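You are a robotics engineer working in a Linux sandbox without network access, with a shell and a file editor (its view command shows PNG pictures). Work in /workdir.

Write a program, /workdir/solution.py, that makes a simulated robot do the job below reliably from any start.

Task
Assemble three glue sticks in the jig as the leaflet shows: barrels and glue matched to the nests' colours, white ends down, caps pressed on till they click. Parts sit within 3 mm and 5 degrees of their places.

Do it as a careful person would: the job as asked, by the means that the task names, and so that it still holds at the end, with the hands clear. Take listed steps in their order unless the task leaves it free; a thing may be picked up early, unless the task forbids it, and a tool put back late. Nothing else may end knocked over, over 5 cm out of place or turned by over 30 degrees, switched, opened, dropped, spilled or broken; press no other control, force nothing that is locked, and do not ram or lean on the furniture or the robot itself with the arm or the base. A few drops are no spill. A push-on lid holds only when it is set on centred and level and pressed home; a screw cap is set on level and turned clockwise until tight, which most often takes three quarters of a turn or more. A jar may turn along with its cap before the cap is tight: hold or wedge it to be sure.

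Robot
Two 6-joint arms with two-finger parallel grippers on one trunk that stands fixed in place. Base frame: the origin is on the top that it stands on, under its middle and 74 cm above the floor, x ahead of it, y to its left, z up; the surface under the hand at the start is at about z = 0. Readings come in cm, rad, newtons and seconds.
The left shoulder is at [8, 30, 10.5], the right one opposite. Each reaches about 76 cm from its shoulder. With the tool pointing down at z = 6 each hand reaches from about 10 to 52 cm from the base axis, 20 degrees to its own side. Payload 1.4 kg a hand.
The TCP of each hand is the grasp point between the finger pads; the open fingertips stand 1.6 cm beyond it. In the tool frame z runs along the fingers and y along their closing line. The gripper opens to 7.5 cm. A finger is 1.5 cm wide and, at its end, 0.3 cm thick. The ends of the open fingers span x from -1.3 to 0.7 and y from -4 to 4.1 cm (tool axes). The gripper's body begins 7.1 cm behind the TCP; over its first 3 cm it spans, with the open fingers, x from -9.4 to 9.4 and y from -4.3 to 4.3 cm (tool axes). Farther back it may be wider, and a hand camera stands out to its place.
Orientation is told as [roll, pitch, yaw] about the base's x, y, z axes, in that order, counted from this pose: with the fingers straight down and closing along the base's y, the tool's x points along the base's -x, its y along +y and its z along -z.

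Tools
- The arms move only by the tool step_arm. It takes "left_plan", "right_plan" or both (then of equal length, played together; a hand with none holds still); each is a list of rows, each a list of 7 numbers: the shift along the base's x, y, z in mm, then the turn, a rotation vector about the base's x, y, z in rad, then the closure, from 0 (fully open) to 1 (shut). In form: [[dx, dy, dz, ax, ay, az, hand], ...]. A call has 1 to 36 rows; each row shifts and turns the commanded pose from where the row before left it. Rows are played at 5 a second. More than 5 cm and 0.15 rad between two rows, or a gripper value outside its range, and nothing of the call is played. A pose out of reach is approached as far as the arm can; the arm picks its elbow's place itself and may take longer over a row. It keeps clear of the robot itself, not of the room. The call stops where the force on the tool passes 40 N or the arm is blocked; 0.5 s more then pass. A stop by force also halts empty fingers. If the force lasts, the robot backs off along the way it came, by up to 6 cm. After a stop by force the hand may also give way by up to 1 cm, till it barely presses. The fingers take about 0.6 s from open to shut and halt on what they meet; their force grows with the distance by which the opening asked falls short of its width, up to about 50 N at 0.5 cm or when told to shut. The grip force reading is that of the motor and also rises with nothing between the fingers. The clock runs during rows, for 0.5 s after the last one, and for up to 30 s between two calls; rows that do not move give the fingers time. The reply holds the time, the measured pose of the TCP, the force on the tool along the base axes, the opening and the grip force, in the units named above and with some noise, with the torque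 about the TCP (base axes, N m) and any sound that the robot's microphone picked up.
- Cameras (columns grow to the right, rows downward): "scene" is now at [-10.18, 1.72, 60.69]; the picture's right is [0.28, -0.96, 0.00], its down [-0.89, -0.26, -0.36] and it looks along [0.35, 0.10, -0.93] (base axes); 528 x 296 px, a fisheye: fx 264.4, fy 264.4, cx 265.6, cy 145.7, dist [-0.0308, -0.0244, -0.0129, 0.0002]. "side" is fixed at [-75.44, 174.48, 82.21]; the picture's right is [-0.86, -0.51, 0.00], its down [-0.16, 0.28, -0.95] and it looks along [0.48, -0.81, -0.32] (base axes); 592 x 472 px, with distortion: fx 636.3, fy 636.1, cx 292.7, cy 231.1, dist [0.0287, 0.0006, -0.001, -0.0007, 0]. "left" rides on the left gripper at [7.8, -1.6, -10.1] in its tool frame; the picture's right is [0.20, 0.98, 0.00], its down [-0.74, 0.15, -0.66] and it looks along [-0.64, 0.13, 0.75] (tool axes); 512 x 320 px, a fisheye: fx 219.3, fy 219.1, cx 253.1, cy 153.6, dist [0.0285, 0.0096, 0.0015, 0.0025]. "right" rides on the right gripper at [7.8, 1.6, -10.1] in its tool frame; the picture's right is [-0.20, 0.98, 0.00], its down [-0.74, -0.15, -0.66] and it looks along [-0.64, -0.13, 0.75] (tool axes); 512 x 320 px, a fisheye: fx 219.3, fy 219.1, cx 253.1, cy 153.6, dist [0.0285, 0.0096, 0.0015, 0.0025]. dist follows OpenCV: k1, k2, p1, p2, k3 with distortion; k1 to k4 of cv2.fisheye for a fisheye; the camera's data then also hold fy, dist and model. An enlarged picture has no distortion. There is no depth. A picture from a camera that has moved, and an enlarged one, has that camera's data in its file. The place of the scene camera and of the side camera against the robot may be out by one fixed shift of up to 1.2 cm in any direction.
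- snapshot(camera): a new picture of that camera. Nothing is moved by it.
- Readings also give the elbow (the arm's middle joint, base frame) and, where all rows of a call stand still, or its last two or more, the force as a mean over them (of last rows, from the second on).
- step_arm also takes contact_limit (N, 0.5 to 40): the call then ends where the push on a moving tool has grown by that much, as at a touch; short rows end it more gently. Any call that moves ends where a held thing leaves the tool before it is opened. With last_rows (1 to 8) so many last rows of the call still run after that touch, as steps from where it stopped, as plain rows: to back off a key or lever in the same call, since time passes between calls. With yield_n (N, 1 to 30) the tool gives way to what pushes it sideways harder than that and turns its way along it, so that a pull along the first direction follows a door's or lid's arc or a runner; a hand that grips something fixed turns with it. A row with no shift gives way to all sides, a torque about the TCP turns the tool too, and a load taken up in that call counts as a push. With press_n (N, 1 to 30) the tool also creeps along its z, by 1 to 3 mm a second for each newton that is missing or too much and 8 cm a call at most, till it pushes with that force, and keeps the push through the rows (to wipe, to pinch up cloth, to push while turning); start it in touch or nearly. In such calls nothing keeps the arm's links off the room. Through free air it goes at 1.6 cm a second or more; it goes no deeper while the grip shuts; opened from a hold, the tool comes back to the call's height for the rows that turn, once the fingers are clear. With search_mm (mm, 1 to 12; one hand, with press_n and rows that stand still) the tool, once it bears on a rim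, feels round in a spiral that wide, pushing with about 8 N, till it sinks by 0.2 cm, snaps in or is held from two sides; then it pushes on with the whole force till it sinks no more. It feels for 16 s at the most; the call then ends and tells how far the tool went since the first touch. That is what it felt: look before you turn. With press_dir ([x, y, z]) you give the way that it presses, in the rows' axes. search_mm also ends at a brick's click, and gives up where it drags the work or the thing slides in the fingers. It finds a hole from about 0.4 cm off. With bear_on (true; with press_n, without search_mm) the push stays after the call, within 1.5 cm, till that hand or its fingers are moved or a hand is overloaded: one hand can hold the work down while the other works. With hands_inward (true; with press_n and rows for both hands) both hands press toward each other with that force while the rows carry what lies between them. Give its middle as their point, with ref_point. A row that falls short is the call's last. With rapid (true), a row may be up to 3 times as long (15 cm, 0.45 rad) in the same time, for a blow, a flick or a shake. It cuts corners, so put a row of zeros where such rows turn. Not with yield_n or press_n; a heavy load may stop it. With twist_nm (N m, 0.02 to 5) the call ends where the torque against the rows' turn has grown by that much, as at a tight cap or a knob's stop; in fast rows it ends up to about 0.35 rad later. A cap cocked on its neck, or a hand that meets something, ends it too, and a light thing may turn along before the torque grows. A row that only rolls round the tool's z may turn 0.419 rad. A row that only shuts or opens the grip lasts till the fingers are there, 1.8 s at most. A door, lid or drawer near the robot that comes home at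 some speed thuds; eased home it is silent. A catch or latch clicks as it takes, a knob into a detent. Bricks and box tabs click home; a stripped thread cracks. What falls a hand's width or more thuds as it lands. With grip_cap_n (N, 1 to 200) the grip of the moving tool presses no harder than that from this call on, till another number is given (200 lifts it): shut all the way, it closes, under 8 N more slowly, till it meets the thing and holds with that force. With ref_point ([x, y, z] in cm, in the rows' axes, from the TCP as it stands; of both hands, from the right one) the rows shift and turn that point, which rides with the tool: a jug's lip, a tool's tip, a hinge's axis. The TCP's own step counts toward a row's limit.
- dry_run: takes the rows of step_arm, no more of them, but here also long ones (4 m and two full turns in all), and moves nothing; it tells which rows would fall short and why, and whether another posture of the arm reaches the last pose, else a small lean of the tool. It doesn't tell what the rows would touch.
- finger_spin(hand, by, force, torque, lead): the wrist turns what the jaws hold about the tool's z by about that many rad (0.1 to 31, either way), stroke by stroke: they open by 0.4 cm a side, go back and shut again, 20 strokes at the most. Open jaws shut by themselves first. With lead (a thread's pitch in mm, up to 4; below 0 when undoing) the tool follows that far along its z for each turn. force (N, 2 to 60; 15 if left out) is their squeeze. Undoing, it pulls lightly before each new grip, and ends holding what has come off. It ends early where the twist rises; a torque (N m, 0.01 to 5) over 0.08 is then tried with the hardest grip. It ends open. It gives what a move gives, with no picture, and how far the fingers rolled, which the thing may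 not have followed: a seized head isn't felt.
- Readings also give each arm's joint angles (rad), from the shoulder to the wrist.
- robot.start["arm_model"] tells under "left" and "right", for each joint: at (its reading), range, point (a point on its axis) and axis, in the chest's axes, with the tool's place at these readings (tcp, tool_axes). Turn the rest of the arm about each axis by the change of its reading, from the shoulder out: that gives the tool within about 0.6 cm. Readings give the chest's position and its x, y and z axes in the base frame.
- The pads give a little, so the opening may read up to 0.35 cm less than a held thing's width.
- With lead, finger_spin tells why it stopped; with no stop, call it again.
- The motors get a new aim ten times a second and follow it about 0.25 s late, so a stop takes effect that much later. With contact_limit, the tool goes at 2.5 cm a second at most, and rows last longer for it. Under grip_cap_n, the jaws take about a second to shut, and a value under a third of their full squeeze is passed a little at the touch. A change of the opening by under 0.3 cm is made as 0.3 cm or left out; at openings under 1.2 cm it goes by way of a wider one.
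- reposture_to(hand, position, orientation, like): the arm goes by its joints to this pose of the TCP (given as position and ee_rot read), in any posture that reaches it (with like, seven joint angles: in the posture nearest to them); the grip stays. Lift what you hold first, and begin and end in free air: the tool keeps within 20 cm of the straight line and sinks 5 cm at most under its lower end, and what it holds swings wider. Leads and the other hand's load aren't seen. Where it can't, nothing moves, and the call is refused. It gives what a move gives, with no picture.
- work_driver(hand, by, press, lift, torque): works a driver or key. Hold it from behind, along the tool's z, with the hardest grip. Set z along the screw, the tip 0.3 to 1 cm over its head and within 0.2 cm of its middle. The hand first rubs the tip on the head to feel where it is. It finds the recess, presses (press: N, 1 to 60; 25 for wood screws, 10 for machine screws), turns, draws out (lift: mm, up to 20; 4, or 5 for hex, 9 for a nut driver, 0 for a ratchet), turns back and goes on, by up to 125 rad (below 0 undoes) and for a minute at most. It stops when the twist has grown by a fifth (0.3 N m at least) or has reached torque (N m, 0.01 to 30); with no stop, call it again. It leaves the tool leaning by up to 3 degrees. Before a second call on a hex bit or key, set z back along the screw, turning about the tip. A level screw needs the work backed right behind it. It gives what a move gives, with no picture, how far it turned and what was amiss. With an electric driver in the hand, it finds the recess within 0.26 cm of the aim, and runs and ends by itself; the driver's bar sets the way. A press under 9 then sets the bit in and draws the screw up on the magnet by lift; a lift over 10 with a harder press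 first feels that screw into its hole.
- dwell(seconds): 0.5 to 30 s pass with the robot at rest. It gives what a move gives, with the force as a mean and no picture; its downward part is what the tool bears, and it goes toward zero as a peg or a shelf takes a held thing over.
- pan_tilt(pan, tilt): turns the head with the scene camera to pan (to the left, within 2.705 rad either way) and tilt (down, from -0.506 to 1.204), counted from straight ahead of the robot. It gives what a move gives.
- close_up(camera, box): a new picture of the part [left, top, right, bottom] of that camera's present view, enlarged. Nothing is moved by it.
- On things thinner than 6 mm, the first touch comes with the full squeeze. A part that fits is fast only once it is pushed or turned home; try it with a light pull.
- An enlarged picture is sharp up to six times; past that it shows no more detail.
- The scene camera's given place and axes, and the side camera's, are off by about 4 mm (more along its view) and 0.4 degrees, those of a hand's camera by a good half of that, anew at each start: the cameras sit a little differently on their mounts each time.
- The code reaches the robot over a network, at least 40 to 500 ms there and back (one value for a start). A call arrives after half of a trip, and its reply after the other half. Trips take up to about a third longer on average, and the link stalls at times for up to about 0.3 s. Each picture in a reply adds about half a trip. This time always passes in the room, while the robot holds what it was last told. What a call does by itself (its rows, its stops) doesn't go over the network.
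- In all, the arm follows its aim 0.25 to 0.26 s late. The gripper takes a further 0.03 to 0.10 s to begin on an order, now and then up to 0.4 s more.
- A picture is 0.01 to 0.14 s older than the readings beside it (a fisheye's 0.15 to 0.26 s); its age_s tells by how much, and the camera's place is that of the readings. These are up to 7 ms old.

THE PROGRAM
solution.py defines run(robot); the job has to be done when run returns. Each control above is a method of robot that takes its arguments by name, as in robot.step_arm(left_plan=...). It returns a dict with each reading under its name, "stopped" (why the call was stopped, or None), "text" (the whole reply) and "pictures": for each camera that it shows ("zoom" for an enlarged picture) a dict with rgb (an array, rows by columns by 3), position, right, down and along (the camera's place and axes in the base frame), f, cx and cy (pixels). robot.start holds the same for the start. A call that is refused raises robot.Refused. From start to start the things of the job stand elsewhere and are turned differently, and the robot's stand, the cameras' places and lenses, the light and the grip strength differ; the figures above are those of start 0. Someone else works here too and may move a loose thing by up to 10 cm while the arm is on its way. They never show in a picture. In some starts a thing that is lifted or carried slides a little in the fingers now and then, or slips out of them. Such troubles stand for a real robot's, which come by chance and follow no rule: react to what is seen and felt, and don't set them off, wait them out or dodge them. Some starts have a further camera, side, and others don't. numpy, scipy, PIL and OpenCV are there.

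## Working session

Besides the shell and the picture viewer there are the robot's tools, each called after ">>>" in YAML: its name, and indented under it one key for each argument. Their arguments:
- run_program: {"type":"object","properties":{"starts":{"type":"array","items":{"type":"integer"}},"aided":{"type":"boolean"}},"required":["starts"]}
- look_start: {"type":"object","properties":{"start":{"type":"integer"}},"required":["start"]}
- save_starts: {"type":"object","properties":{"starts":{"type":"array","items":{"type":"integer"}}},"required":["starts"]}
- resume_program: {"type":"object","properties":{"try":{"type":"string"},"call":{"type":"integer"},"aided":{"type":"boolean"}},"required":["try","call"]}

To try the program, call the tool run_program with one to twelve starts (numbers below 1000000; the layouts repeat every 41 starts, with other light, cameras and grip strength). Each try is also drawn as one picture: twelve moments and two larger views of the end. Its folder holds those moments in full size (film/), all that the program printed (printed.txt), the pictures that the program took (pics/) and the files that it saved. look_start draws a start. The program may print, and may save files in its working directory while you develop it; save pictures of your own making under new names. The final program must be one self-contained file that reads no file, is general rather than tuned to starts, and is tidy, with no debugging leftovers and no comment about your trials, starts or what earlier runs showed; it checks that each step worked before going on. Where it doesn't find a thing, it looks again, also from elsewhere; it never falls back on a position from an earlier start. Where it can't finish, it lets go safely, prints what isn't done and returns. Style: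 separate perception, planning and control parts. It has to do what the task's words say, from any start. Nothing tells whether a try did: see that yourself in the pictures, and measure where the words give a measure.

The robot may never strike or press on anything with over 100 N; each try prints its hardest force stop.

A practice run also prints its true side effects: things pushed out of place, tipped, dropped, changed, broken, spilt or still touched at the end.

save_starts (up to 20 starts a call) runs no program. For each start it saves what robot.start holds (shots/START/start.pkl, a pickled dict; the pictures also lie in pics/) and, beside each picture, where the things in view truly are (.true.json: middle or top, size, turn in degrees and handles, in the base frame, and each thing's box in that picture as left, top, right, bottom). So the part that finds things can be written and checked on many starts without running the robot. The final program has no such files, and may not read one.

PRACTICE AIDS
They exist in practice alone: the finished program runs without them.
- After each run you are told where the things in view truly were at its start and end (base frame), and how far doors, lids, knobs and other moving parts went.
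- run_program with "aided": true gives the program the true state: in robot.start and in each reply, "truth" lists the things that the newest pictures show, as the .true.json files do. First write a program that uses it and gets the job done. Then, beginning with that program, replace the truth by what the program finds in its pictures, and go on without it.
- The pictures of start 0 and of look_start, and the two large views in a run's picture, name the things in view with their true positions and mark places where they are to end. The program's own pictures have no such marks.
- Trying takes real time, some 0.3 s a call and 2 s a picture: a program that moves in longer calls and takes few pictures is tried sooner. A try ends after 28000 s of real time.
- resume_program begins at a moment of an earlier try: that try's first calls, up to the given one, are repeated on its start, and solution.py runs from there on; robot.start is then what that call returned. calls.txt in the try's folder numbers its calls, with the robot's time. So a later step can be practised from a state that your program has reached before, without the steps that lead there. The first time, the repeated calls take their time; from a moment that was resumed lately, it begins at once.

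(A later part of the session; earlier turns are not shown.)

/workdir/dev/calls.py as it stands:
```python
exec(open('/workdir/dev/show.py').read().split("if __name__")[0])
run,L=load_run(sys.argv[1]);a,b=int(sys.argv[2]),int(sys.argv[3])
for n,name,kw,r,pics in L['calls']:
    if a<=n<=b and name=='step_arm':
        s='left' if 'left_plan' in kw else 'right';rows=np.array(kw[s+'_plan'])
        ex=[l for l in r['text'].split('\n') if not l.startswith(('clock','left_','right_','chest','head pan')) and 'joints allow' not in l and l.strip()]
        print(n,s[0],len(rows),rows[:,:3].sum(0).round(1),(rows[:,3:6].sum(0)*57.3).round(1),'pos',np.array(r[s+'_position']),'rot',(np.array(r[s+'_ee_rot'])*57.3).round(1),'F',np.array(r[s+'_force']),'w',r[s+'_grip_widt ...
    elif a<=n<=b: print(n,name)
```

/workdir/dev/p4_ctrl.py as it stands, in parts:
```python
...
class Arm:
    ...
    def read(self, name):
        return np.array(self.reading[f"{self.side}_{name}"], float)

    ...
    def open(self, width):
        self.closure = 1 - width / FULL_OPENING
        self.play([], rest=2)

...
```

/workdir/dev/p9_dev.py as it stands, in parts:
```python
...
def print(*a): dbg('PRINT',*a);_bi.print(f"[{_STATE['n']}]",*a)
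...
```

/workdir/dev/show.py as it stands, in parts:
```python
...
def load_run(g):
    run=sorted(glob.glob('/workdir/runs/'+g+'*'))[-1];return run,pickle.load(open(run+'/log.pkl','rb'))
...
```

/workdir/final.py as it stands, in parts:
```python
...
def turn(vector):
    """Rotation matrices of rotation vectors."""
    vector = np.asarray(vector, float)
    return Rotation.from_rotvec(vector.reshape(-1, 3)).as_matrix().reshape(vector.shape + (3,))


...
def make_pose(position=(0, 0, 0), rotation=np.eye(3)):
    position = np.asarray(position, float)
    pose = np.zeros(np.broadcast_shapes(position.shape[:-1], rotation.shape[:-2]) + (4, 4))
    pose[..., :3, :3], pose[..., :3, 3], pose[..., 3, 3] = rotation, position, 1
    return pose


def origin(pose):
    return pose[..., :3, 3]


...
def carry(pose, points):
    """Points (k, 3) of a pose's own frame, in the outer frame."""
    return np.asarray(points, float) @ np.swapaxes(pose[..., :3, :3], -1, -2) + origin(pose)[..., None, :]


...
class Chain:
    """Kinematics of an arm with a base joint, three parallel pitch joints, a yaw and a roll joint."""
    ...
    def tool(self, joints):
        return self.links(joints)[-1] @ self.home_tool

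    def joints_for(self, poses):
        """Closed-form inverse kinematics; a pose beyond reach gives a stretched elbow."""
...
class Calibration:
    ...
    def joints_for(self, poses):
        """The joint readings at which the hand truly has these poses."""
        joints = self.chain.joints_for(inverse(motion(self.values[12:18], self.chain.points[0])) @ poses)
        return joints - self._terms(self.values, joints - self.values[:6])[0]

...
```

```bash
cd /workdir; python3 dev/calls.py 013_start0 523 556; echo; python3 dev/calls.py 013_start17 390 421
```

```text
523 r 1 [-0.5  0.2  0.7] [0. 0. 0.] pos [27.68  9.56 15.8 ] rot [  2.3 -28.   60.3] F [-0.4  0.8 -1.1] w 3.43 
524 r 1 [-0.1  0.3 -4.5] [-0.2 -0.1 -0. ] pos [27.64  9.55 15.64] rot [  2.3 -28.   60.3] F [1.4 1.5 0.8] w 3.43 
525 r 1 [ 0.3  0.5 -4.5] [-0.2 -0.1 -0. ] pos [27.6   9.6  15.27] rot [  1.8 -27.9  60.5] F [0.7 0.6 1. ] w 3.43 
526 r 1 [ 0.8  0.1 -4.4] [0.1 0.2 0. ] pos [27.78  9.85 15.12] rot [  2.1 -28.6  60.4] F [0.6 1.4 2.2] w 3.43 
527 r 2 [-1.  -2.3 -4.7] [-0.6  0.3 -0. ] pos [27.73  9.74 15.09] rot [  2.3 -28.9  60.3] F [0.7 0.9 2.1] w 3.43 
528 r 1 [-0.5 -1.2 -4.8] [-0.9  0.3 -0. ] pos [27.7   9.75 15.09] rot [  2.5 -28.9  60.3] F [1.1 3.4 5.1] w 3.43 
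529 r 2 [-0.2 -1.3 -4.9] [-1.   0.1 -0. ] pos [27.52  9.84 15.02] rot [  2.2 -28.8  60.6] F [-0.6 -2.8  3.6] w 3.43 
530 r 2 [ 1.6 -2.2 -4.8] [-0.8  0.3 -0. ] pos [27.72  9.63 14.17] rot [  2.2 -27.1  60.5] F [-0.3  0.3  0.6] w 3.4 
531 r 2 [-0.2  0.3 -5.9] [ 0.7 -0.6 -0. ] pos [27.67  9.52 13.86] rot [  2.3 -27.2  60.6] F [-0.2 -1.   0.2] w 3.4 stopped in row 2 (right hand): the force on the tool changed
532 r 3 [ 0.3  1.4 -4.5] [ 0.6 -0.6 -0. ] pos [27.73  9.71 13.64] rot [  2.3 -27.9  60.6] F [0.8 1.8 2.3] w 3.4 
533 r 3 [-0.3 -0.5 -4.5] [-0.  -0.2 -0. ] pos [27.68  9.72 13.66] rot [  2.1 -28.6  60.7] F [0.4 1.1 2.7] w 3.4 
534 r 3 [ 0.2 -0.6 -4.5] [-0.5  0.3 -0. ] pos [27.7   9.77 13.61] rot [  1.9 -28.7  60.8] F [0.3 0.  5.4] w 3.4 
535 r 3 [ 0.  -1.1 -4.5] [-0.6  0.5  0. ] pos [27.77  9.71 13.59] rot [  2.1 -28.7  60.7] F [-0.6 -0.6  3.9] w 3.4 
536 r 3 [-0.7 -0.5 -4.5] [-0.7  0.3 -0. ] pos [27.77  9.73 13.56] rot [  2.1 -28.7  60.7] F [-0.3  0.3  6. ] w 3.4 
537 r 3 [-0.7 -0.7 -4.5] [-0.7  0.3 -0. ] pos [27.79  9.76 13.52] rot [  2.  -28.6  60.7] F [-1.5 -1.8  6.3] w 3.4 
538 r 3 [-0.9 -1.  -4.5] [-0.5  0.3  0. ] pos [27.8   9.86 13.46] rot [  2.  -28.9  60.7] F [-2.8 -3.5  6.5] w 3.4 
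539 r 3 [-1.  -2.  -4.5] [-0.8  0.5  0. ] pos [27.82  9.88 13.45] rot [  2.1 -29.1  60.7] F [-0.7 -0.3 11.3] w 3.4 
540 r 3 [-1.2 -2.2 -4.5] [-1.   0.5 -0. ] pos [27.8   9.9  13.41] rot [  2.1 -28.7  60.8] F [-0.9  0.2 10. ] w 3.4 
541 r 3 [-1.  -2.4 -4.5] [-0.7  0.3 -0. ] pos [27.8   9.88 13.39] rot [  2.1 -29.   60.8] F [-1.  -0.2 12.2] w 3.4 
542 r 3 [-1.  -2.2 -4.5] [-0.9  0.4 -0. ] pos [27.78  9.9  13.36] rot [  2.1 -29.1  60.8] F [-1.4 -2.7 13. ] w 3.4 
543 r 3 [-0.8 -2.4 -4.5] [-1.   0.5 -0. ] pos [27.81  9.94 13.31] rot [  2.1 -28.8  60.9] F [-0.9 -2.8 13.3] w 3.4 
544 r 3 [-1.1 -2.8 -4.5] [-0.8  0.3 -0. ] pos [27.77  9.96 13.28] rot [  2.  -28.9  61. ] F [-1.9 -3.4 13.8] w 3.4 
545 r 3 [-0.7 -3.  -4.5] [-0.8  0.4  0. ] pos [27.82  9.9  13.27] rot [  2.1 -28.9  61. ] F [-0.8 -1.6 16.2] w 3.4 
546 r 1 [-1.2 -2.4  6. ] [-0.8  0.4 -0. ] pos [27.82  9.86 13.29] rot [  2.1 -28.4  60.9] F [-1.4 -1.5 14.4] w 3.4 
547 r 1 [-1.2 -2.   6. ] [-0.4  0.1 -0. ] pos [27.65  9.82 13.27] rot [  2.  -27.7  61.1] F [-0.9 -2.1 11.2] w 3.4 
548 r 1 [ 0.5 -1.6  6. ] [ 0.3 -0.1  0. ] pos [27.66  9.52 13.29] rot [  2.  -27.2  60.9] F [-1.5 -2.   7.6] w 3.4 
549 r 1 [0.4 1.4 6. ] [ 0.7 -0.3  0. ] pos [27.71  9.55 13.3 ] rot [  2.  -26.9  61.1] F [-2.  -2.3  7.3] w 3.4 
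550 r 1 [-0.1  1.1  6. ] [ 0.9 -0.5 -0. ] pos [27.68  9.49 13.4 ] rot [  2.  -27.   60.9] F [-0.4  1.5  5.6] w 3.4 
551 r 1 [0.2 1.7 6. ] [ 0.9 -0.5  0. ] pos [27.65  9.56 13.5 ] rot [  1.9 -27.3  60.9] F [0.4 1.3 4.9] w 3.4 
552 r 1 [0.5 1.  6. ] [ 0.7 -0.2  0. ] pos [27.62  9.43 13.57] rot [  1.9 -27.1  61. ] F [-0.1  1.4  2.6] w 3.4 
553 r 2 [0. 0. 0.] [0. 0. 0.] pos [26.67  7.71 11.98] rot [  2.  -21.1  60.9] F [0.2 0.4 0.5] w 5.41 
554 r 3 [-0.9 -1.7 44.2] [-0.2  0.1 -0. ] pos [26.44  7.12 16.05] rot [  2.  -20.1  60.9] F [-0.9 -2.7 -2. ] w 5.41 
555 r 19 [  66.7 -371.7  368.5] [ 39.9 -69.6 -62.4] pos [ 33.37 -30.08  52.56] rot [179.7 -77.3 179.9] F [ 1.1  0.8 -1.1] w 5.41 
556 snapshot

390 r 1 [-0.1  0.6 -0.3] [-0.  0.  0.] pos [28.13 -7.93 14.74] rot [  1.5 -21.1  38.8] F [-1.4 -1.1 -1.6] w 3.48 
391 r 1 [ 0.2 -0.1 -4.4] [ 0.7 -0.3 -0. ] pos [28.16 -7.96 14.38] rot [  1.8 -21.6  38.6] F [1.5 3.1 1.4] w 3.48 
392 r 1 [-0.   0.2 -4.4] [ 0.2 -0.  -0. ] pos [28.07 -7.88 13.94] rot [  1.8 -22.   38.8] F [2.6 1.1 2.1] w 3.48 
393 r 1 [ 0.9 -0.5 -4.4] [-0.   0.3 -0. ] pos [28.19 -7.92 13.56] rot [  1.8 -21.9  38.6] F [0.6 2.2 1.8] w 3.48 
394 r 1 [-0.2 -0.1 -4.4] [-0.   0.2 -0. ] pos [28.13 -7.88 13.16] rot [  2.1 -21.9  38.5] F [-0.9 -2.  -2. ] w 3.48 
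395 r 2 [ 0.5 -0.3 -7.4] [-0.2 -0.1  0. ] pos [28.24 -7.89 12.61] rot [  2.2 -22.   38.4] F [-0.6  0.2  0.1] w 3.48 
396 r 1 [-0.6 -0.2 -1.9] [-0.3  0.   0. ] pos [28.21 -7.88 12.53] rot [  2.  -22.1  38.5] F [1.2 0.7 1.1] w 3.48 
397 r 3 [-0.3 -0.3 -4.5] [-0.3  0.2  0. ] pos [28.3  -7.88 12.51] rot [  2.1 -22.5  38.4] F [-0.1  1.5  3.5] w 3.48 
398 r 3 [-1.2 -0.3 -4.5] [-0.6  0.4  0. ] pos [28.3  -7.74 12.5 ] rot [  1.9 -22.7  38.6] F [0.2 0.  7.5] w 3.48 
399 r 3 [-1.2 -1.7 -4.5] [-0.5  0.7 -0. ] pos [28.33 -7.73 12.47] rot [  1.9 -22.7  38.6] F [0.  0.3 8.5] w 3.48 
400 r 3 [-1.5 -1.8 -4.5] [-0.5  0.7 -0. ] pos [28.35 -7.82 12.44] rot [  2.  -23.   38.5] F [-0.8 -1.3 10.9] w 3.48 
401 r 3 [-1.7 -0.9 -4.5] [-0.8  0.9 -0. ] pos [28.31 -7.75 12.38] rot [  2.1 -22.9  38.6] F [-1.5 -1.5 11.5] w 3.48 
402 r 3 [-1.3 -1.6 -4.5] [-0.8  0.8  0. ] pos [28.35 -7.69 12.34] rot [  1.9 -22.4  38.7] F [-2.5 -3.2 12.3] w 3.48 
403 r 3 [-1.7 -2.2 -4.5] [-0.4  0.5 -0. ] pos [28.36 -7.71 12.3 ] rot [  1.9 -22.8  38.7] F [-1.4 -1.6 17.2] w 3.48 
404 r 3 [-1.8 -2.  -4.5] [-0.6  0.8 -0. ] pos [28.39 -7.72 12.28] rot [  1.9 -22.9  38.6] F [-1.7 -2.4 17.1] w 3.48 
405 r 3 [-2.1 -1.9 -4.5] [-0.7  0.9 -0. ] pos [28.42 -7.75 12.24] rot [  1.9 -22.8  38.6] F [-1.8 -2.1 20.2] w 3.48 
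406 r 3 [-2.4 -1.6 -4.5] [-0.6  0.8 -0. ] pos [28.4  -7.78 12.  ] rot [  1.9 -22.4  38.6] F [-2.3 -2.5 22. ] w 3.48 heard: snap
407 r 3 [-2.2 -1.3 -4.5] [-0.4  0.5 -0. ] pos [28.37 -7.83 11.83] rot [  2.  -22.5  38.5] F [-2.6 -2.4 23.4] w 3.48 
408 r 3 [-1.9 -0.8 -4.5] [-0.5  0.5  0. ] pos [28.32 -7.68 11.81] rot [  1.9 -22.6  38.7] F [-3.6 -3.3 24.5] w 3.48 
409 r 3 [-1.4 -2.3 -4.5] [-0.5  0.6 -0. ] pos [28.38 -7.81 11.63] rot [  1.7 -22.3  38.6] F [-3.1 -3.7 24.7] w 3.48 
410 r 3 [-2.  -1.  -4.5] [-0.2  0.5 -0. ] pos [28.49 -7.75 11.57] rot [  1.8 -22.9  38.6] F [-3.6 -4.3 27.1] w 3.48 
411 r 1 [-3.1 -1.6  6. ] [-0.6  1.  -0. ] pos [28.66 -7.73 11.73] rot [  2.1 -22.6  38.4] F [-4.5 -5.2 23.6] w 3.48 
412 r 1 [-4.8 -1.8  6. ] [-0.6  0.5  0. ] pos [28.54 -7.65 11.77] rot [  1.9 -22.4  38.4] F [-0.6 -3.1 20.4] w 3.48 
413 r 1 [-3.6 -2.6  6. ] [-0.4  0.5 -0. ] pos [28.43 -7.7  11.85] rot [  1.8 -22.3  38.5] F [ 0.  -3.7 16.3] w 3.48 
414 r 1 [-2.5 -2.1  6. ] [-0.2  0.5 -0. ] pos [28.41 -7.73 12.12] rot [  1.7 -22.2  38.5] F [ 3.1 -0.4 16.6] w 3.48 
415 r 1 [-2.3 -1.8  6. ] [-0.1  0.4 -0. ] pos [28.11 -8.01 12.12] rot [  1.6 -21.3  38.7] F [ 1.5  0.4 13.3] w 3.48 
416 r 1 [0.7 1.  6. ] [ 0.5 -0.2 -0. ] pos [27.99 -8.09 12.14] rot [  1.6 -20.6  38.6] F [0.5 0.3 8.9] w 3.48 
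417 r 1 [1.9 1.8 6. ] [ 1.  -0.7 -0. ] pos [27.94 -8.13 12.19] rot [  1.6 -20.3  38.8] F [1.8 0.1 7.5] w 3.48 
418 r 1 [2.4 2.2 6. ] [ 1.2 -1.  -0. ] pos [27.9  -8.22 12.24] rot [  1.6 -20.1  38.8] F [2.8 2.6 5.2] w 3.48 
419 r 1 [2.8 3.1 6. ] [ 1.3 -1.1 -0. ] pos [27.9  -8.22 12.26] rot [  1.7 -20.1  38.7] F [3.4 0.8 2.4] w 3.48 
420 r 2 [0. 0. 0.] [0. 0. 0.] pos [25.63 -9.96 11.58] rot [  2.2 -13.   38.9] F [ 0.  -0.6  0.3] w 5.37 
421 r 3 [-0.7 -0.7 44.5] [-0.1  0.1 -0. ] pos [ 25.19 -10.35  15.68] rot [  2.4 -11.8  38.6] F [-0.6 -0.3 -1.3] w 5.37 
```

```bash
cd /workdir; cat > dev/t_press.py <<'EOF'
exec(open('/workdir/dev/show.py').read().split("if __name__")[0])
run,L=load_run(sys.argv[1]);a,b=int(sys.argv[2]),int(sys.argv[3])
ch={s:Chain(L['start'],s) for s in('left','right')}
def asread(r,s): return make_pose(np.array(r[s+'_position']),Rotation.from_euler('xyz',r[s+'_ee_rot']).as_matrix()@np.diag([-1.,1,-1]))
cmd=None
for n,name,kw,r,pics in L['calls']:
    if a<=n<=b and name=='step_arm':
        s='left' if 'left_plan' in kw else 'right';rows=np.array(kw[s+'_plan']);c=ch[s]
        q=np.array(r[s+'_joint angles'])[c.used]
        if cmd is None or r['stopped']: cmd=asread(r,s);print('anchor')
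        else:
            for row in rows: cmd=make_pose(origin(cmd)+row[:3]/10,turn(row[3:6])@cmd[:3,:3])
        e=c.joints_for(cmd)-c.joints_for(asread(r,s))
        links=c.links(q);P=origin(c.tool(q))
        J=np.array([np.r_[np.cross(l[:3,:3]@ax,P-carry(l,[p])[0])/100,l[:3,:3]@ax] for l,ax,p in zip(links,c.axes,c.points)])
        w=np.r_[r[s+'_force'],r[s+'_torque']]
        print(n,'z',r[s+'_position'][2],'F',w[:3],'T',w[3:],'err',(e*1000).round(0),'tau',-J@w,'pure',J[:,2]*-w[2],'snap'*('snap' in r['text']))
EOF
python3 dev/t_press.py 013_start17 394 421
```

```text
anchor
394 z 13.16 F [-0.9 -2.  -2. ] T [ 0.02 -0.02  0.09] err [0. 0. 0. 0. 0. 0.] tau [ 0.15 -0.5  -1.06 -0.56 -0.1   0.13] pure [ 0.   -0.59 -0.6  -0.1  -0.01  0.  ] 
395 z 12.61 F [-0.6  0.2  0.1] T [-0.01 -0.02 -0.01] err [ 3.  2.  5. -3.  4. -0.] tau [-0.17  0.04 -0.03 -0.06  0.07 -0.02] pure [-0.    0.03  0.03  0.    0.   -0.  ] 
396 z 12.53 F [1.2 0.7 1.1] T [-0.02  0.04  0.  ] err [ 3.  5.  5. -0.  6.  1.] tau [ 0.11  0.25  0.62  0.34 -0.04  0.  ] pure [-0.    0.32  0.33  0.06  0.   -0.  ] 
397 z 12.51 F [-0.1  1.5  3.5] T [-0.01  0.03  0.01] err [ 7. 13. 11. -2.  8.  2.] tau [-0.37  0.98  1.27  0.38  0.22 -0.06] pure [-0.    1.03  1.06  0.18  0.01 -0.01] 
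398 z 12.5 F [0.2 0.  7.5] T [-0.08  0.05  0.03] err [ 4. 20. 19. -1.  6.  2.] tau [ 0.01  2.12  2.23  0.34 -0.01  0.03] pure [-0.    2.21  2.28  0.39  0.02 -0.01] 
399 z 12.47 F [0.  0.3 8.5] T [-0.06  0.07  0.03] err [ 2. 26. 27. -0.  4.  1.] tau [-0.1   2.41  2.55  0.41  0.08  0.  ] pure [-0.    2.51  2.59  0.45  0.02 -0.01] 
400 z 12.44 F [-0.8 -1.3 10.9] T [-0.09  0.08  0.  ] err [ 4. 39. 28.  7.  4.  1.] tau [ 0.11  3.12  2.86  0.12 -0.03  0.01] pure [-0.    3.22  3.34  0.59  0.03 -0.02] 
401 z 12.38 F [-1.5 -1.5 11.5] T [-0.09  0.11 -0.07] err [ 4. 51. 29. 14.  6.  3.] tau [ 0.07  3.29  2.85 -0.03  0.02 -0.08] pure [-0.    3.39  3.52  0.62  0.04 -0.02] 
402 z 12.34 F [-2.5 -3.2 12.3] T [-0.08  0.07  0.  ] err [ 1. 52. 44.  9.  3.  1.] tau [ 0.16  3.6   2.64 -0.43 -0.06  0.03] pure [-0.    3.64  3.73  0.63  0.04 -0.02] 
403 z 12.3 F [-1.4 -1.6 17.2] T [-0.13  0.1  -0.02] err [-1. 60. 50. 12.  1.  0.] tau [ 0.07  4.96  4.57  0.25 -0.01 -0.02] pure [-0.    5.09  5.25  0.92  0.05 -0.02] 
404 z 12.28 F [-1.7 -2.4 17.1] T [-0.14  0.07 -0.03] err [-2. 69. 56. 16. -2. -1.] tau [ 0.19  4.96  4.36  0.07 -0.1   0.  ] pure [-0.    5.05  5.22  0.91  0.05 -0.02] 
405 z 12.24 F [-1.8 -2.1 20.2] T [-0.1   0.11 -0.02] err [-1. 77. 63. 19. -3. -0.] tau [ 0.09  5.87  5.33  0.26  0.02 -0.03] pure [-0.    5.97  6.16  1.06  0.06 -0.03] 
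406 z 12.0 F [-2.3 -2.5 22. ] T [-0.14  0.11  0.01] err [-0. 80. 69. 20. -5.  0.] tau [0.04 6.38 5.66 0.15 0.02 0.01] pure [-0.    6.5   6.68  1.13  0.07 -0.03] snap
407 z 11.83 F [-2.6 -2.4 23.4] T [-0.18  0.07 -0.03] err [ 2. 87. 72. 23. -4.  2.] tau [-0.01  6.78  6.05  0.2   0.01 -0.02] pure [-0.    6.91  7.11  1.22  0.07 -0.03] 
408 z 11.81 F [-3.6 -3.3 24.5] T [-0.15  0.06  0.01] err [-1. 93. 82. 20. -6.  3.] tau [-0.08  7.16  6.07 -0.04  0.05  0.01] pure [-0.    7.24  7.44  1.27  0.07 -0.03] 
409 z 11.63 F [-3.1 -3.7 24.7] T [-0.13  0.08 -0.02] err [ -1.  97.  91.  16. -10.   1.] tau [ 0.16  7.19  6.1  -0.05 -0.06  0.01] pure [-0.    7.28  7.47  1.25  0.06 -0.03] 
410 z 11.57 F [-3.6 -4.3 27.1] T [-0.1   0.09  0.05] err [ -0. 106.  95.  22. -14.   3.] tau [ 0.12  7.96  6.74  0.   -0.01  0.06] pure [-0.    8.04  8.29  1.47  0.07 -0.04] 
411 z 11.73 F [-4.5 -5.2 23.6] T [ 0.02 -0.11 -0.1 ] err [  8.  95.  89.  53. -10.   7.] tau [ 0.28  7.21  5.56 -0.3  -0.11 -0.05] pure [-0.    7.04  7.19  1.24  0.08 -0.03] 
412 z 11.77 F [-0.6 -3.1 20.4] T [ 0.08 -0.1   0.05] err [  9.  84.  79.  84. -13.   8.] tau [ 0.51  6.22  5.66  0.55 -0.23  0.11] pure [-0.    6.06  6.18  1.05  0.06 -0.03] 
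413 z 11.85 F [ 0.  -3.7 16.3] T [ 0.14 -0.25  0.06] err [  8.  75.  69. 112. -16.   9.] tau [ 0.77  5.14  4.57  0.49 -0.45  0.19] pure [-0.    4.83  4.94  0.83  0.04 -0.02] 
414 z 12.12 F [ 3.1 -0.4 16.6] T [ 0.16 -0.23  0.06] err [  7.  67.  64. 131. -20.   8.] tau [ 0.72  5.15  5.77  1.57 -0.39  0.15] pure [-0.    4.91  5.01  0.83  0.04 -0.02] 
415 z 12.12 F [ 1.5  0.4 13.3] T [ 0.03 -0.28  0.02] err [  5.  60.  51. 143. -24.  10.] tau [ 0.22  4.08  4.53  1.17 -0.25  0.09] pure [-0.    3.88  3.97  0.62  0.03 -0.02] 
416 z 12.14 F [0.5 0.3 8.9] T [ 0.08 -0.34 -0.03] err [  3.  48.  42. 143. -28.   7.] tau [ 0.07  2.87  3.07  0.83 -0.18  0.03] pure [-0.    2.58  2.64  0.39  0.02 -0.01] 
417 z 12.19 F [1.8 0.1 7.5] T [ 0.05 -0.3  -0.01] err [  1.  33.  35. 138. -29.   9.] tau [ 0.38  2.4   2.8   0.9  -0.34  0.09] pure [-0.    2.17  2.21  0.32  0.02 -0.01] 
418 z 12.24 F [2.8 2.6 5.2] T [ 0.08 -0.3  -0.04] err [  1.  20.  27. 130. -31.   8.] tau [ 0.08  1.71  2.74  1.41 -0.16 -0.  ] pure [-0.    1.5   1.53  0.22  0.02 -0.01] 
419 z 12.26 F [3.4 0.8 2.4] T [ 0.11 -0.31 -0.05] err [  1.   7.  17. 123. -31.   8.] tau [ 0.62  0.94  1.74  1.12 -0.44  0.06] pure [-0.    0.69  0.7   0.1   0.01 -0.  ] 
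420 z 11.58 F [ 0.  -0.6  0.3] T [ 0.   -0.09  0.01] err [  1.   1.   8.  15. -11.   7.] tau [ 0.11  0.15  0.04 -0.03 -0.13  0.05] pure [-0.    0.08  0.08  0.    0.   -0.  ] 
421 z 15.68 F [-0.6 -0.3 -1.3] T [-0.01 -0.05  0.04] err [ 4.  3. -7. 10. -6.  5.] tau [-0.1  -0.27 -0.44 -0.14 -0.01  0.04] pure [ 0.   -0.33 -0.33 -0.01 -0.01  0.  ] 
```

```bash
cd /workdir; python3 dev/t_press.py 013_start0 51 66 | cut -c1-150; python3 dev/calls.py 013_start0 93 99;python3 dev/calls.py 013_start0 204 209; python3 dev/calls.py 013_start17 93 97; python3 dev/calls.py 013_start17 249 262;  python3 dev/calls.py 013_start17 278 282
```

```text
anchor
52 z 9.25 F [-1.3 -0.5  1.3] T [ 0.08 -0.03  0.03] err [0. 0. 0. 0. 0. 0.] tau [-0.56  0.48  0.41  0.18  0.18 -0.01] pure [ 0.    0.53  0.54  0.27  0.
53 z 8.67 F [0.3 1.  1.6] T [ 0.02  0.01 -0.01] err [-3. -1. -3.  2. -5.  3.] tau [ 0.32  0.62  0.43  0.22 -0.12  0.04] pure [ 0.    0.65  0.65  0.33 
54 z 8.25 F [ 0.6 -0.5  1. ] T [ 0.03  0.   -0.02] err [-2.  2. -3. -5. -2.  2.] tau [ 0.09  0.4   0.59  0.28 -0.03  0.03] pure [ 0.    0.41  0.4   0.
55 z 8.13 F [-1.   2.3  2.9] T [0.16 0.06 0.  ] err [-3.  6. -1.  2. -5. -0.] tau [ 0.14  0.97  0.29  0.12 -0.06  0.04] pure [ 0.    1.19  1.17  0.6  
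56 z 8.07 F [-1.8  2.6  3.9] T [0.16 0.07 0.04] err [-2. 11. -5. 17. -4. -0.] tau [-0.04  1.35  0.49  0.24 -0.01 -0.  ] pure [ 0.    1.6   1.57  0.82 
57 z 8.04 F [-4.2  6.3  4.1] T [ 0.11 -0.02  0.03] err [ 1. 18. -8. 30.  1. -2.] tau [-0.11  1.42 -0.61 -0.18  0.01  0.04] pure [ 0.    1.68  1.65  0.
58 z 8.09 F [-3.6  6.4  5.7] T [ 0.14  0.08 -0.02] err [-1. 25. -8. 39. -1. -2.] tau [ 0.07  2.    0.02  0.1  -0.01  0.02] pure [ 0.    2.34  2.29  1.
59 z 8.09 F [-3.8  7.   5.2] T [ 0.1   0.03 -0.01] err [-4. 30. -3. 41. -3. -2.] tau [ 0.14  1.85 -0.29 -0.03 -0.05  0.04] pure [ 0.    2.14  2.1   1.
60 z 8.07 F [-4.   5.9  6.7] T [0.18 0.09 0.03] err [-3. 33.  0. 49. -6. -4.] tau [-0.13  2.39  0.45  0.3   0.04 -0.02] pure [ 0.    2.76  2.7   1.4  
61 z 8.05 F [-3.9  5.3  7.7] T [0.15 0.06 0.03] err [ 1. 37.  4. 54.  1. -1.] tau [-0.22  2.85  1.05  0.61  0.07 -0.02] pure [ 0.    3.17  3.1   1.61 
62 z 8.03 F [-3.2  6.3  7.2] T [ 0.09 -0.02  0.  ] err [ 4. 40.  4. 70.  6. -0.] tau [ 0.22  2.72  0.79  0.55 -0.09  0.07] pure [ 0.    2.96  2.89  1.
63 z 8.05 F [-4.   5.9  6.6] T [0.09 0.01 0.03] err [ 1. 41.  8. 83.  3.  0.] tau [-0.14  2.47  0.53  0.4   0.04  0.  ] pure [ 0.    2.72  2.66  1.38 
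64 z 8.02 F [-3.   4.7  8.2] T [0.1  0.03 0.02] err [ -0.  40.  10. 104.   1.   1.] tau [-0.04  3.15  1.59  0.92  0.01  0.  ] pure [ 0.    3.39  3.3  
65 z 8.18 F [ 3.1 -3.5 -0.6] T [-0.14 -0.09  0.  ] err [ -1.   0.   2. 108.  -0.   1.] tau [ 0.36  0.02  1.24  0.66 -0.15  0.04] pure [-0.   -0.25 -0.
93 l 1 [ 0.5  0.6 -0.1] [-0.  0.  0.] pos [28.27 -6.98  9.28] rot [ -5.3 -70.9 -53.6] F [-0.3  0.7 -1.4] w 3.16 
94 l 1 [-0.6  0.6 -4.6] [-0.6 -0.5  0. ] pos [28.28 -7.03  9.45] rot [ -5.8 -72.  -53.1] F [ 0.2 -0.5  1. ] w 3.16 
95 l 1 [-0.7  1.1 -4.4] [ 0.4  0.1 -0. ] pos [28.27 -6.86  8.88] rot [ -5.2 -71.5 -53.7] F [-1.6  1.9  0.9] w 3.16 
96 l 1 [-0.6 -0.6 -4.5] [-0.1 -0.   0. ] pos [28.24 -6.9   8.45] rot [ -5.3 -71.8 -53.7] F [ 0.6 -0.8  2.7] w 3.16 
97 l 1 [-0.3 -0.2 -4.5] [0.1 0.1 0. ] pos [28.14 -6.93  8.07] rot [ -5.4 -72.  -53.7] F [-0.2  1.5  1.9] w 3.16 
98 l 1 [ 0.7  0.1 -4.4] [ 0.3  0.2 -0. ] pos [28.19 -6.9   8.08] rot [ -5.5 -72.1 -53.6] F [0.9 0.1 0.2] w 3.16 stopped in row 1 (left hand): the force on the tool changed 
99 l 2 [ 0.  0. 20.] [ 0.  0. -0.] pos [28.06 -6.88  9.54] rot [ -5.  -71.1 -54.1] F [ 1.6 -1.  -1.2] w 3.16 
204 l 1 [-0.5 -0.2 -0.1] [ 0. -0.  0.] pos [28.27  7.99  9.48] rot [ -1.4 -68.4 -16.5] F [-0.4  0.   0.6] w 3.16 
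205 l 1 [-0.9  0.1 -4.6] [-0.3 -0.7 -0. ] pos [28.24  8.05  9.17] rot [ -2.7 -69.1 -15.2] F [ 0.  -3.3  0.5] w 3.16 
206 l 1 [-0.6 -0.5 -4.5] [ 0.4 -0.1 -0. ] pos [28.13  7.9   8.78] rot [ -1.8 -69.1 -16.3] F [-1.3  4.3 -1.1] w 3.16 
207 l 1 [ 0.5  1.  -4.5] [ 0.1 -0.  -0. ] pos [28.2   8.    8.43] rot [ -1.4 -69.1 -16.6] F [ 0.3 -0.4  0.2] w 3.16 
208 l 1 [-0.2 -0.  -4.5] [-0.1  0.   0. ] pos [28.15  7.99  8.34] rot [ -1.4 -69.3 -16.5] F [-0.1  0.5  0.7] w 3.16 stopped in row 1 (left hand): the force on the tool changed 
209 l 2 [ 0.  0. 20.] [0. 0. 0.] pos [28.16  8.08 10.03] rot [ -0.6 -69.  -17.2] F [ 0.7 -0.5 -2.6] w 3.16 
93 l 1 [-0.5 -0.2  0.1] [ 0.  0. -0.] pos [27.05  0.12 10.55] rot [ -9.6 -66.3 -41. ] F [ 1.4 -3.2 -2. ] w 3.15 
94 l 1 [ 0.4 -0.1 -4.5] [-0.1  0.5 -0. ] pos [27.05  0.12 10.31] rot [-10.4 -66.4 -40.2] F [-0.7  0.1 -2.5] w 3.15 
95 l 1 [ 0.4 -0.2 -4.5] [ 0.2  0.4 -0. ] pos [26.99  0.09  9.69] rot [-10.4 -65.6 -40.5] F [-2.4  2.4 -1.5] w 3.15 
96 l 1 [ 1.   0.1 -4.5] [-0.3 -0.3  0. ] pos [27.17 -0.    9.56] rot [-11.1 -66.6 -39.8] F [0.2 0.3 0.1] w 3.15 stopped in row 1 (left hand): the force on the tool changed 
97 l 2 [-0.1  0.2 19.9] [ 0.  0. -0.] pos [27.13  0.12 11.07] rot [-10.9 -65.6 -40.1] F [-0.7  0.  -2.4] w 3.15 
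249 close_up
250 l 1 [-0.7  0.1 -4.5] [-0.2 -0.4  0. ] pos [27.39 -0.45 19.69] rot [ -5.9 -33.7 -44.3] F [ 1.3 -0.7  0.7] w 2.31 
251 l 1 [-0.4  0.6 -4.5] [-0.2 -0.4  0. ] pos [27.37 -0.4  19.21] rot [ -5.9 -34.3 -44.3] F [ 1.4 -1.4  0.9] w 2.31 
252 l 1 [-0.2  0.  -4.5] [0.2 0.  0. ] pos [27.34 -0.44 19.18] rot [ -5.7 -34.9 -44.4] F [0.6 0.9 1.5] w 2.31 
253 l 1 [ 0.1  0.4 -4.5] [ 0.5  0.6 -0. ] pos [27.38 -0.46 19.18] rot [ -5.9 -35.  -44.3] F [-0.7 -0.2  2.9] w 2.31 
254 l 1 [-0.3  0.6 -4.6] [ 0.7  0.5 -0. ] pos [27.44 -0.52 19.12] rot [ -5.7 -34.9 -44.3] F [0.  0.5 2.9] w 2.31 
255 l 1 [-0.8  1.2 -4.5] [ 0.5  0.6 -0. ] pos [27.64 -0.82 18.98] rot [ -6.  -35.8 -44.2] F [ 0.3 -0.4  3.9] w 2.31 
256 l 2 [-2.8  4.2 -4.6] [ 1.3  1.  -0. ] pos [27.69 -0.72 18.89] rot [ -6.1 -35.5 -44. ] F [ 2.1 -3.   5.7] w 2.31 
257 l 2 [-3.3  3.2 -4.6] [1.2 0.8 0. ] pos [27.58 -0.85 18.83] rot [ -6.  -35.3 -44.1] F [1.3 0.7 4.2] w 2.31 
258 l 2 [-2.2  4.5 -4.6] [ 1.   0.7 -0. ] pos [27.69 -0.88 18.76] rot [ -6.1 -35.8 -43.9] F [ 0.3 -0.1  4.7] w 2.31 
259 l 2 [-3.3  4.8 -4.6] [ 1.4  1.  -0. ] pos [27.65 -0.89 18.75] rot [ -6.  -35.8 -44. ] F [ 0.9 -2.   7.2] w 2.31 
260 l 2 [-2.9  4.9 -4.6] [ 1.3  1.1 -0. ] pos [27.7  -0.81 18.7 ] rot [ -6.1 -35.6 -43.9] F [ 0.5 -1.5  8. ] w 2.31 
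261 l 2 [-3.4  4.1 -4.6] [ 1.3  0.9 -0. ] pos [27.77 -0.72 18.61] rot [ -6.  -35.5 -43.7] F [ 3.3 -3.4  9.5] w 2.31 
262 l 2 [-0.1  0.2 19.8] [ 0.  0. -0.] pos [26.85  0.26 18.9 ] rot [ -5.1 -31.2 -44.4] F [-1.1  2.5  3.2] w 2.31 
278 close_up
279 l 1 [ 0.4 -0.4 -4.5] [ 0.4  0.3 -0. ] pos [27.51 -0.4  19.8 ] rot [ -3.8 -27.2 -45.1] F [ 0.6 -1.   0.7] w 2.28 
280 l 1 [-0.3  0.5 -4.5] [ 0.4  0.4 -0. ] pos [27.52 -0.33 19.35] rot [ -3.7 -26.5 -45.1] F [-0.2 -0.7  0.4] w 2.28 
281 l 1 [-0.4 -0.3 -4.5] [-0.1 -0.  -0. ] pos [27.5  -0.42 18.95] rot [ -3.7 -26.4 -45.1] F [ 0.7  0.2 -0.5] w 2.28 stopped in row 1 (left hand): the force on the tool changed 
282 l 2 [-0.1  0.1 19.8] [0. 0. 0.] pos [27.57 -0.43 20.83] rot [ -3.7 -26.5 -45.1] F [-1.5  2.5 -1.7] w 2.28 
```

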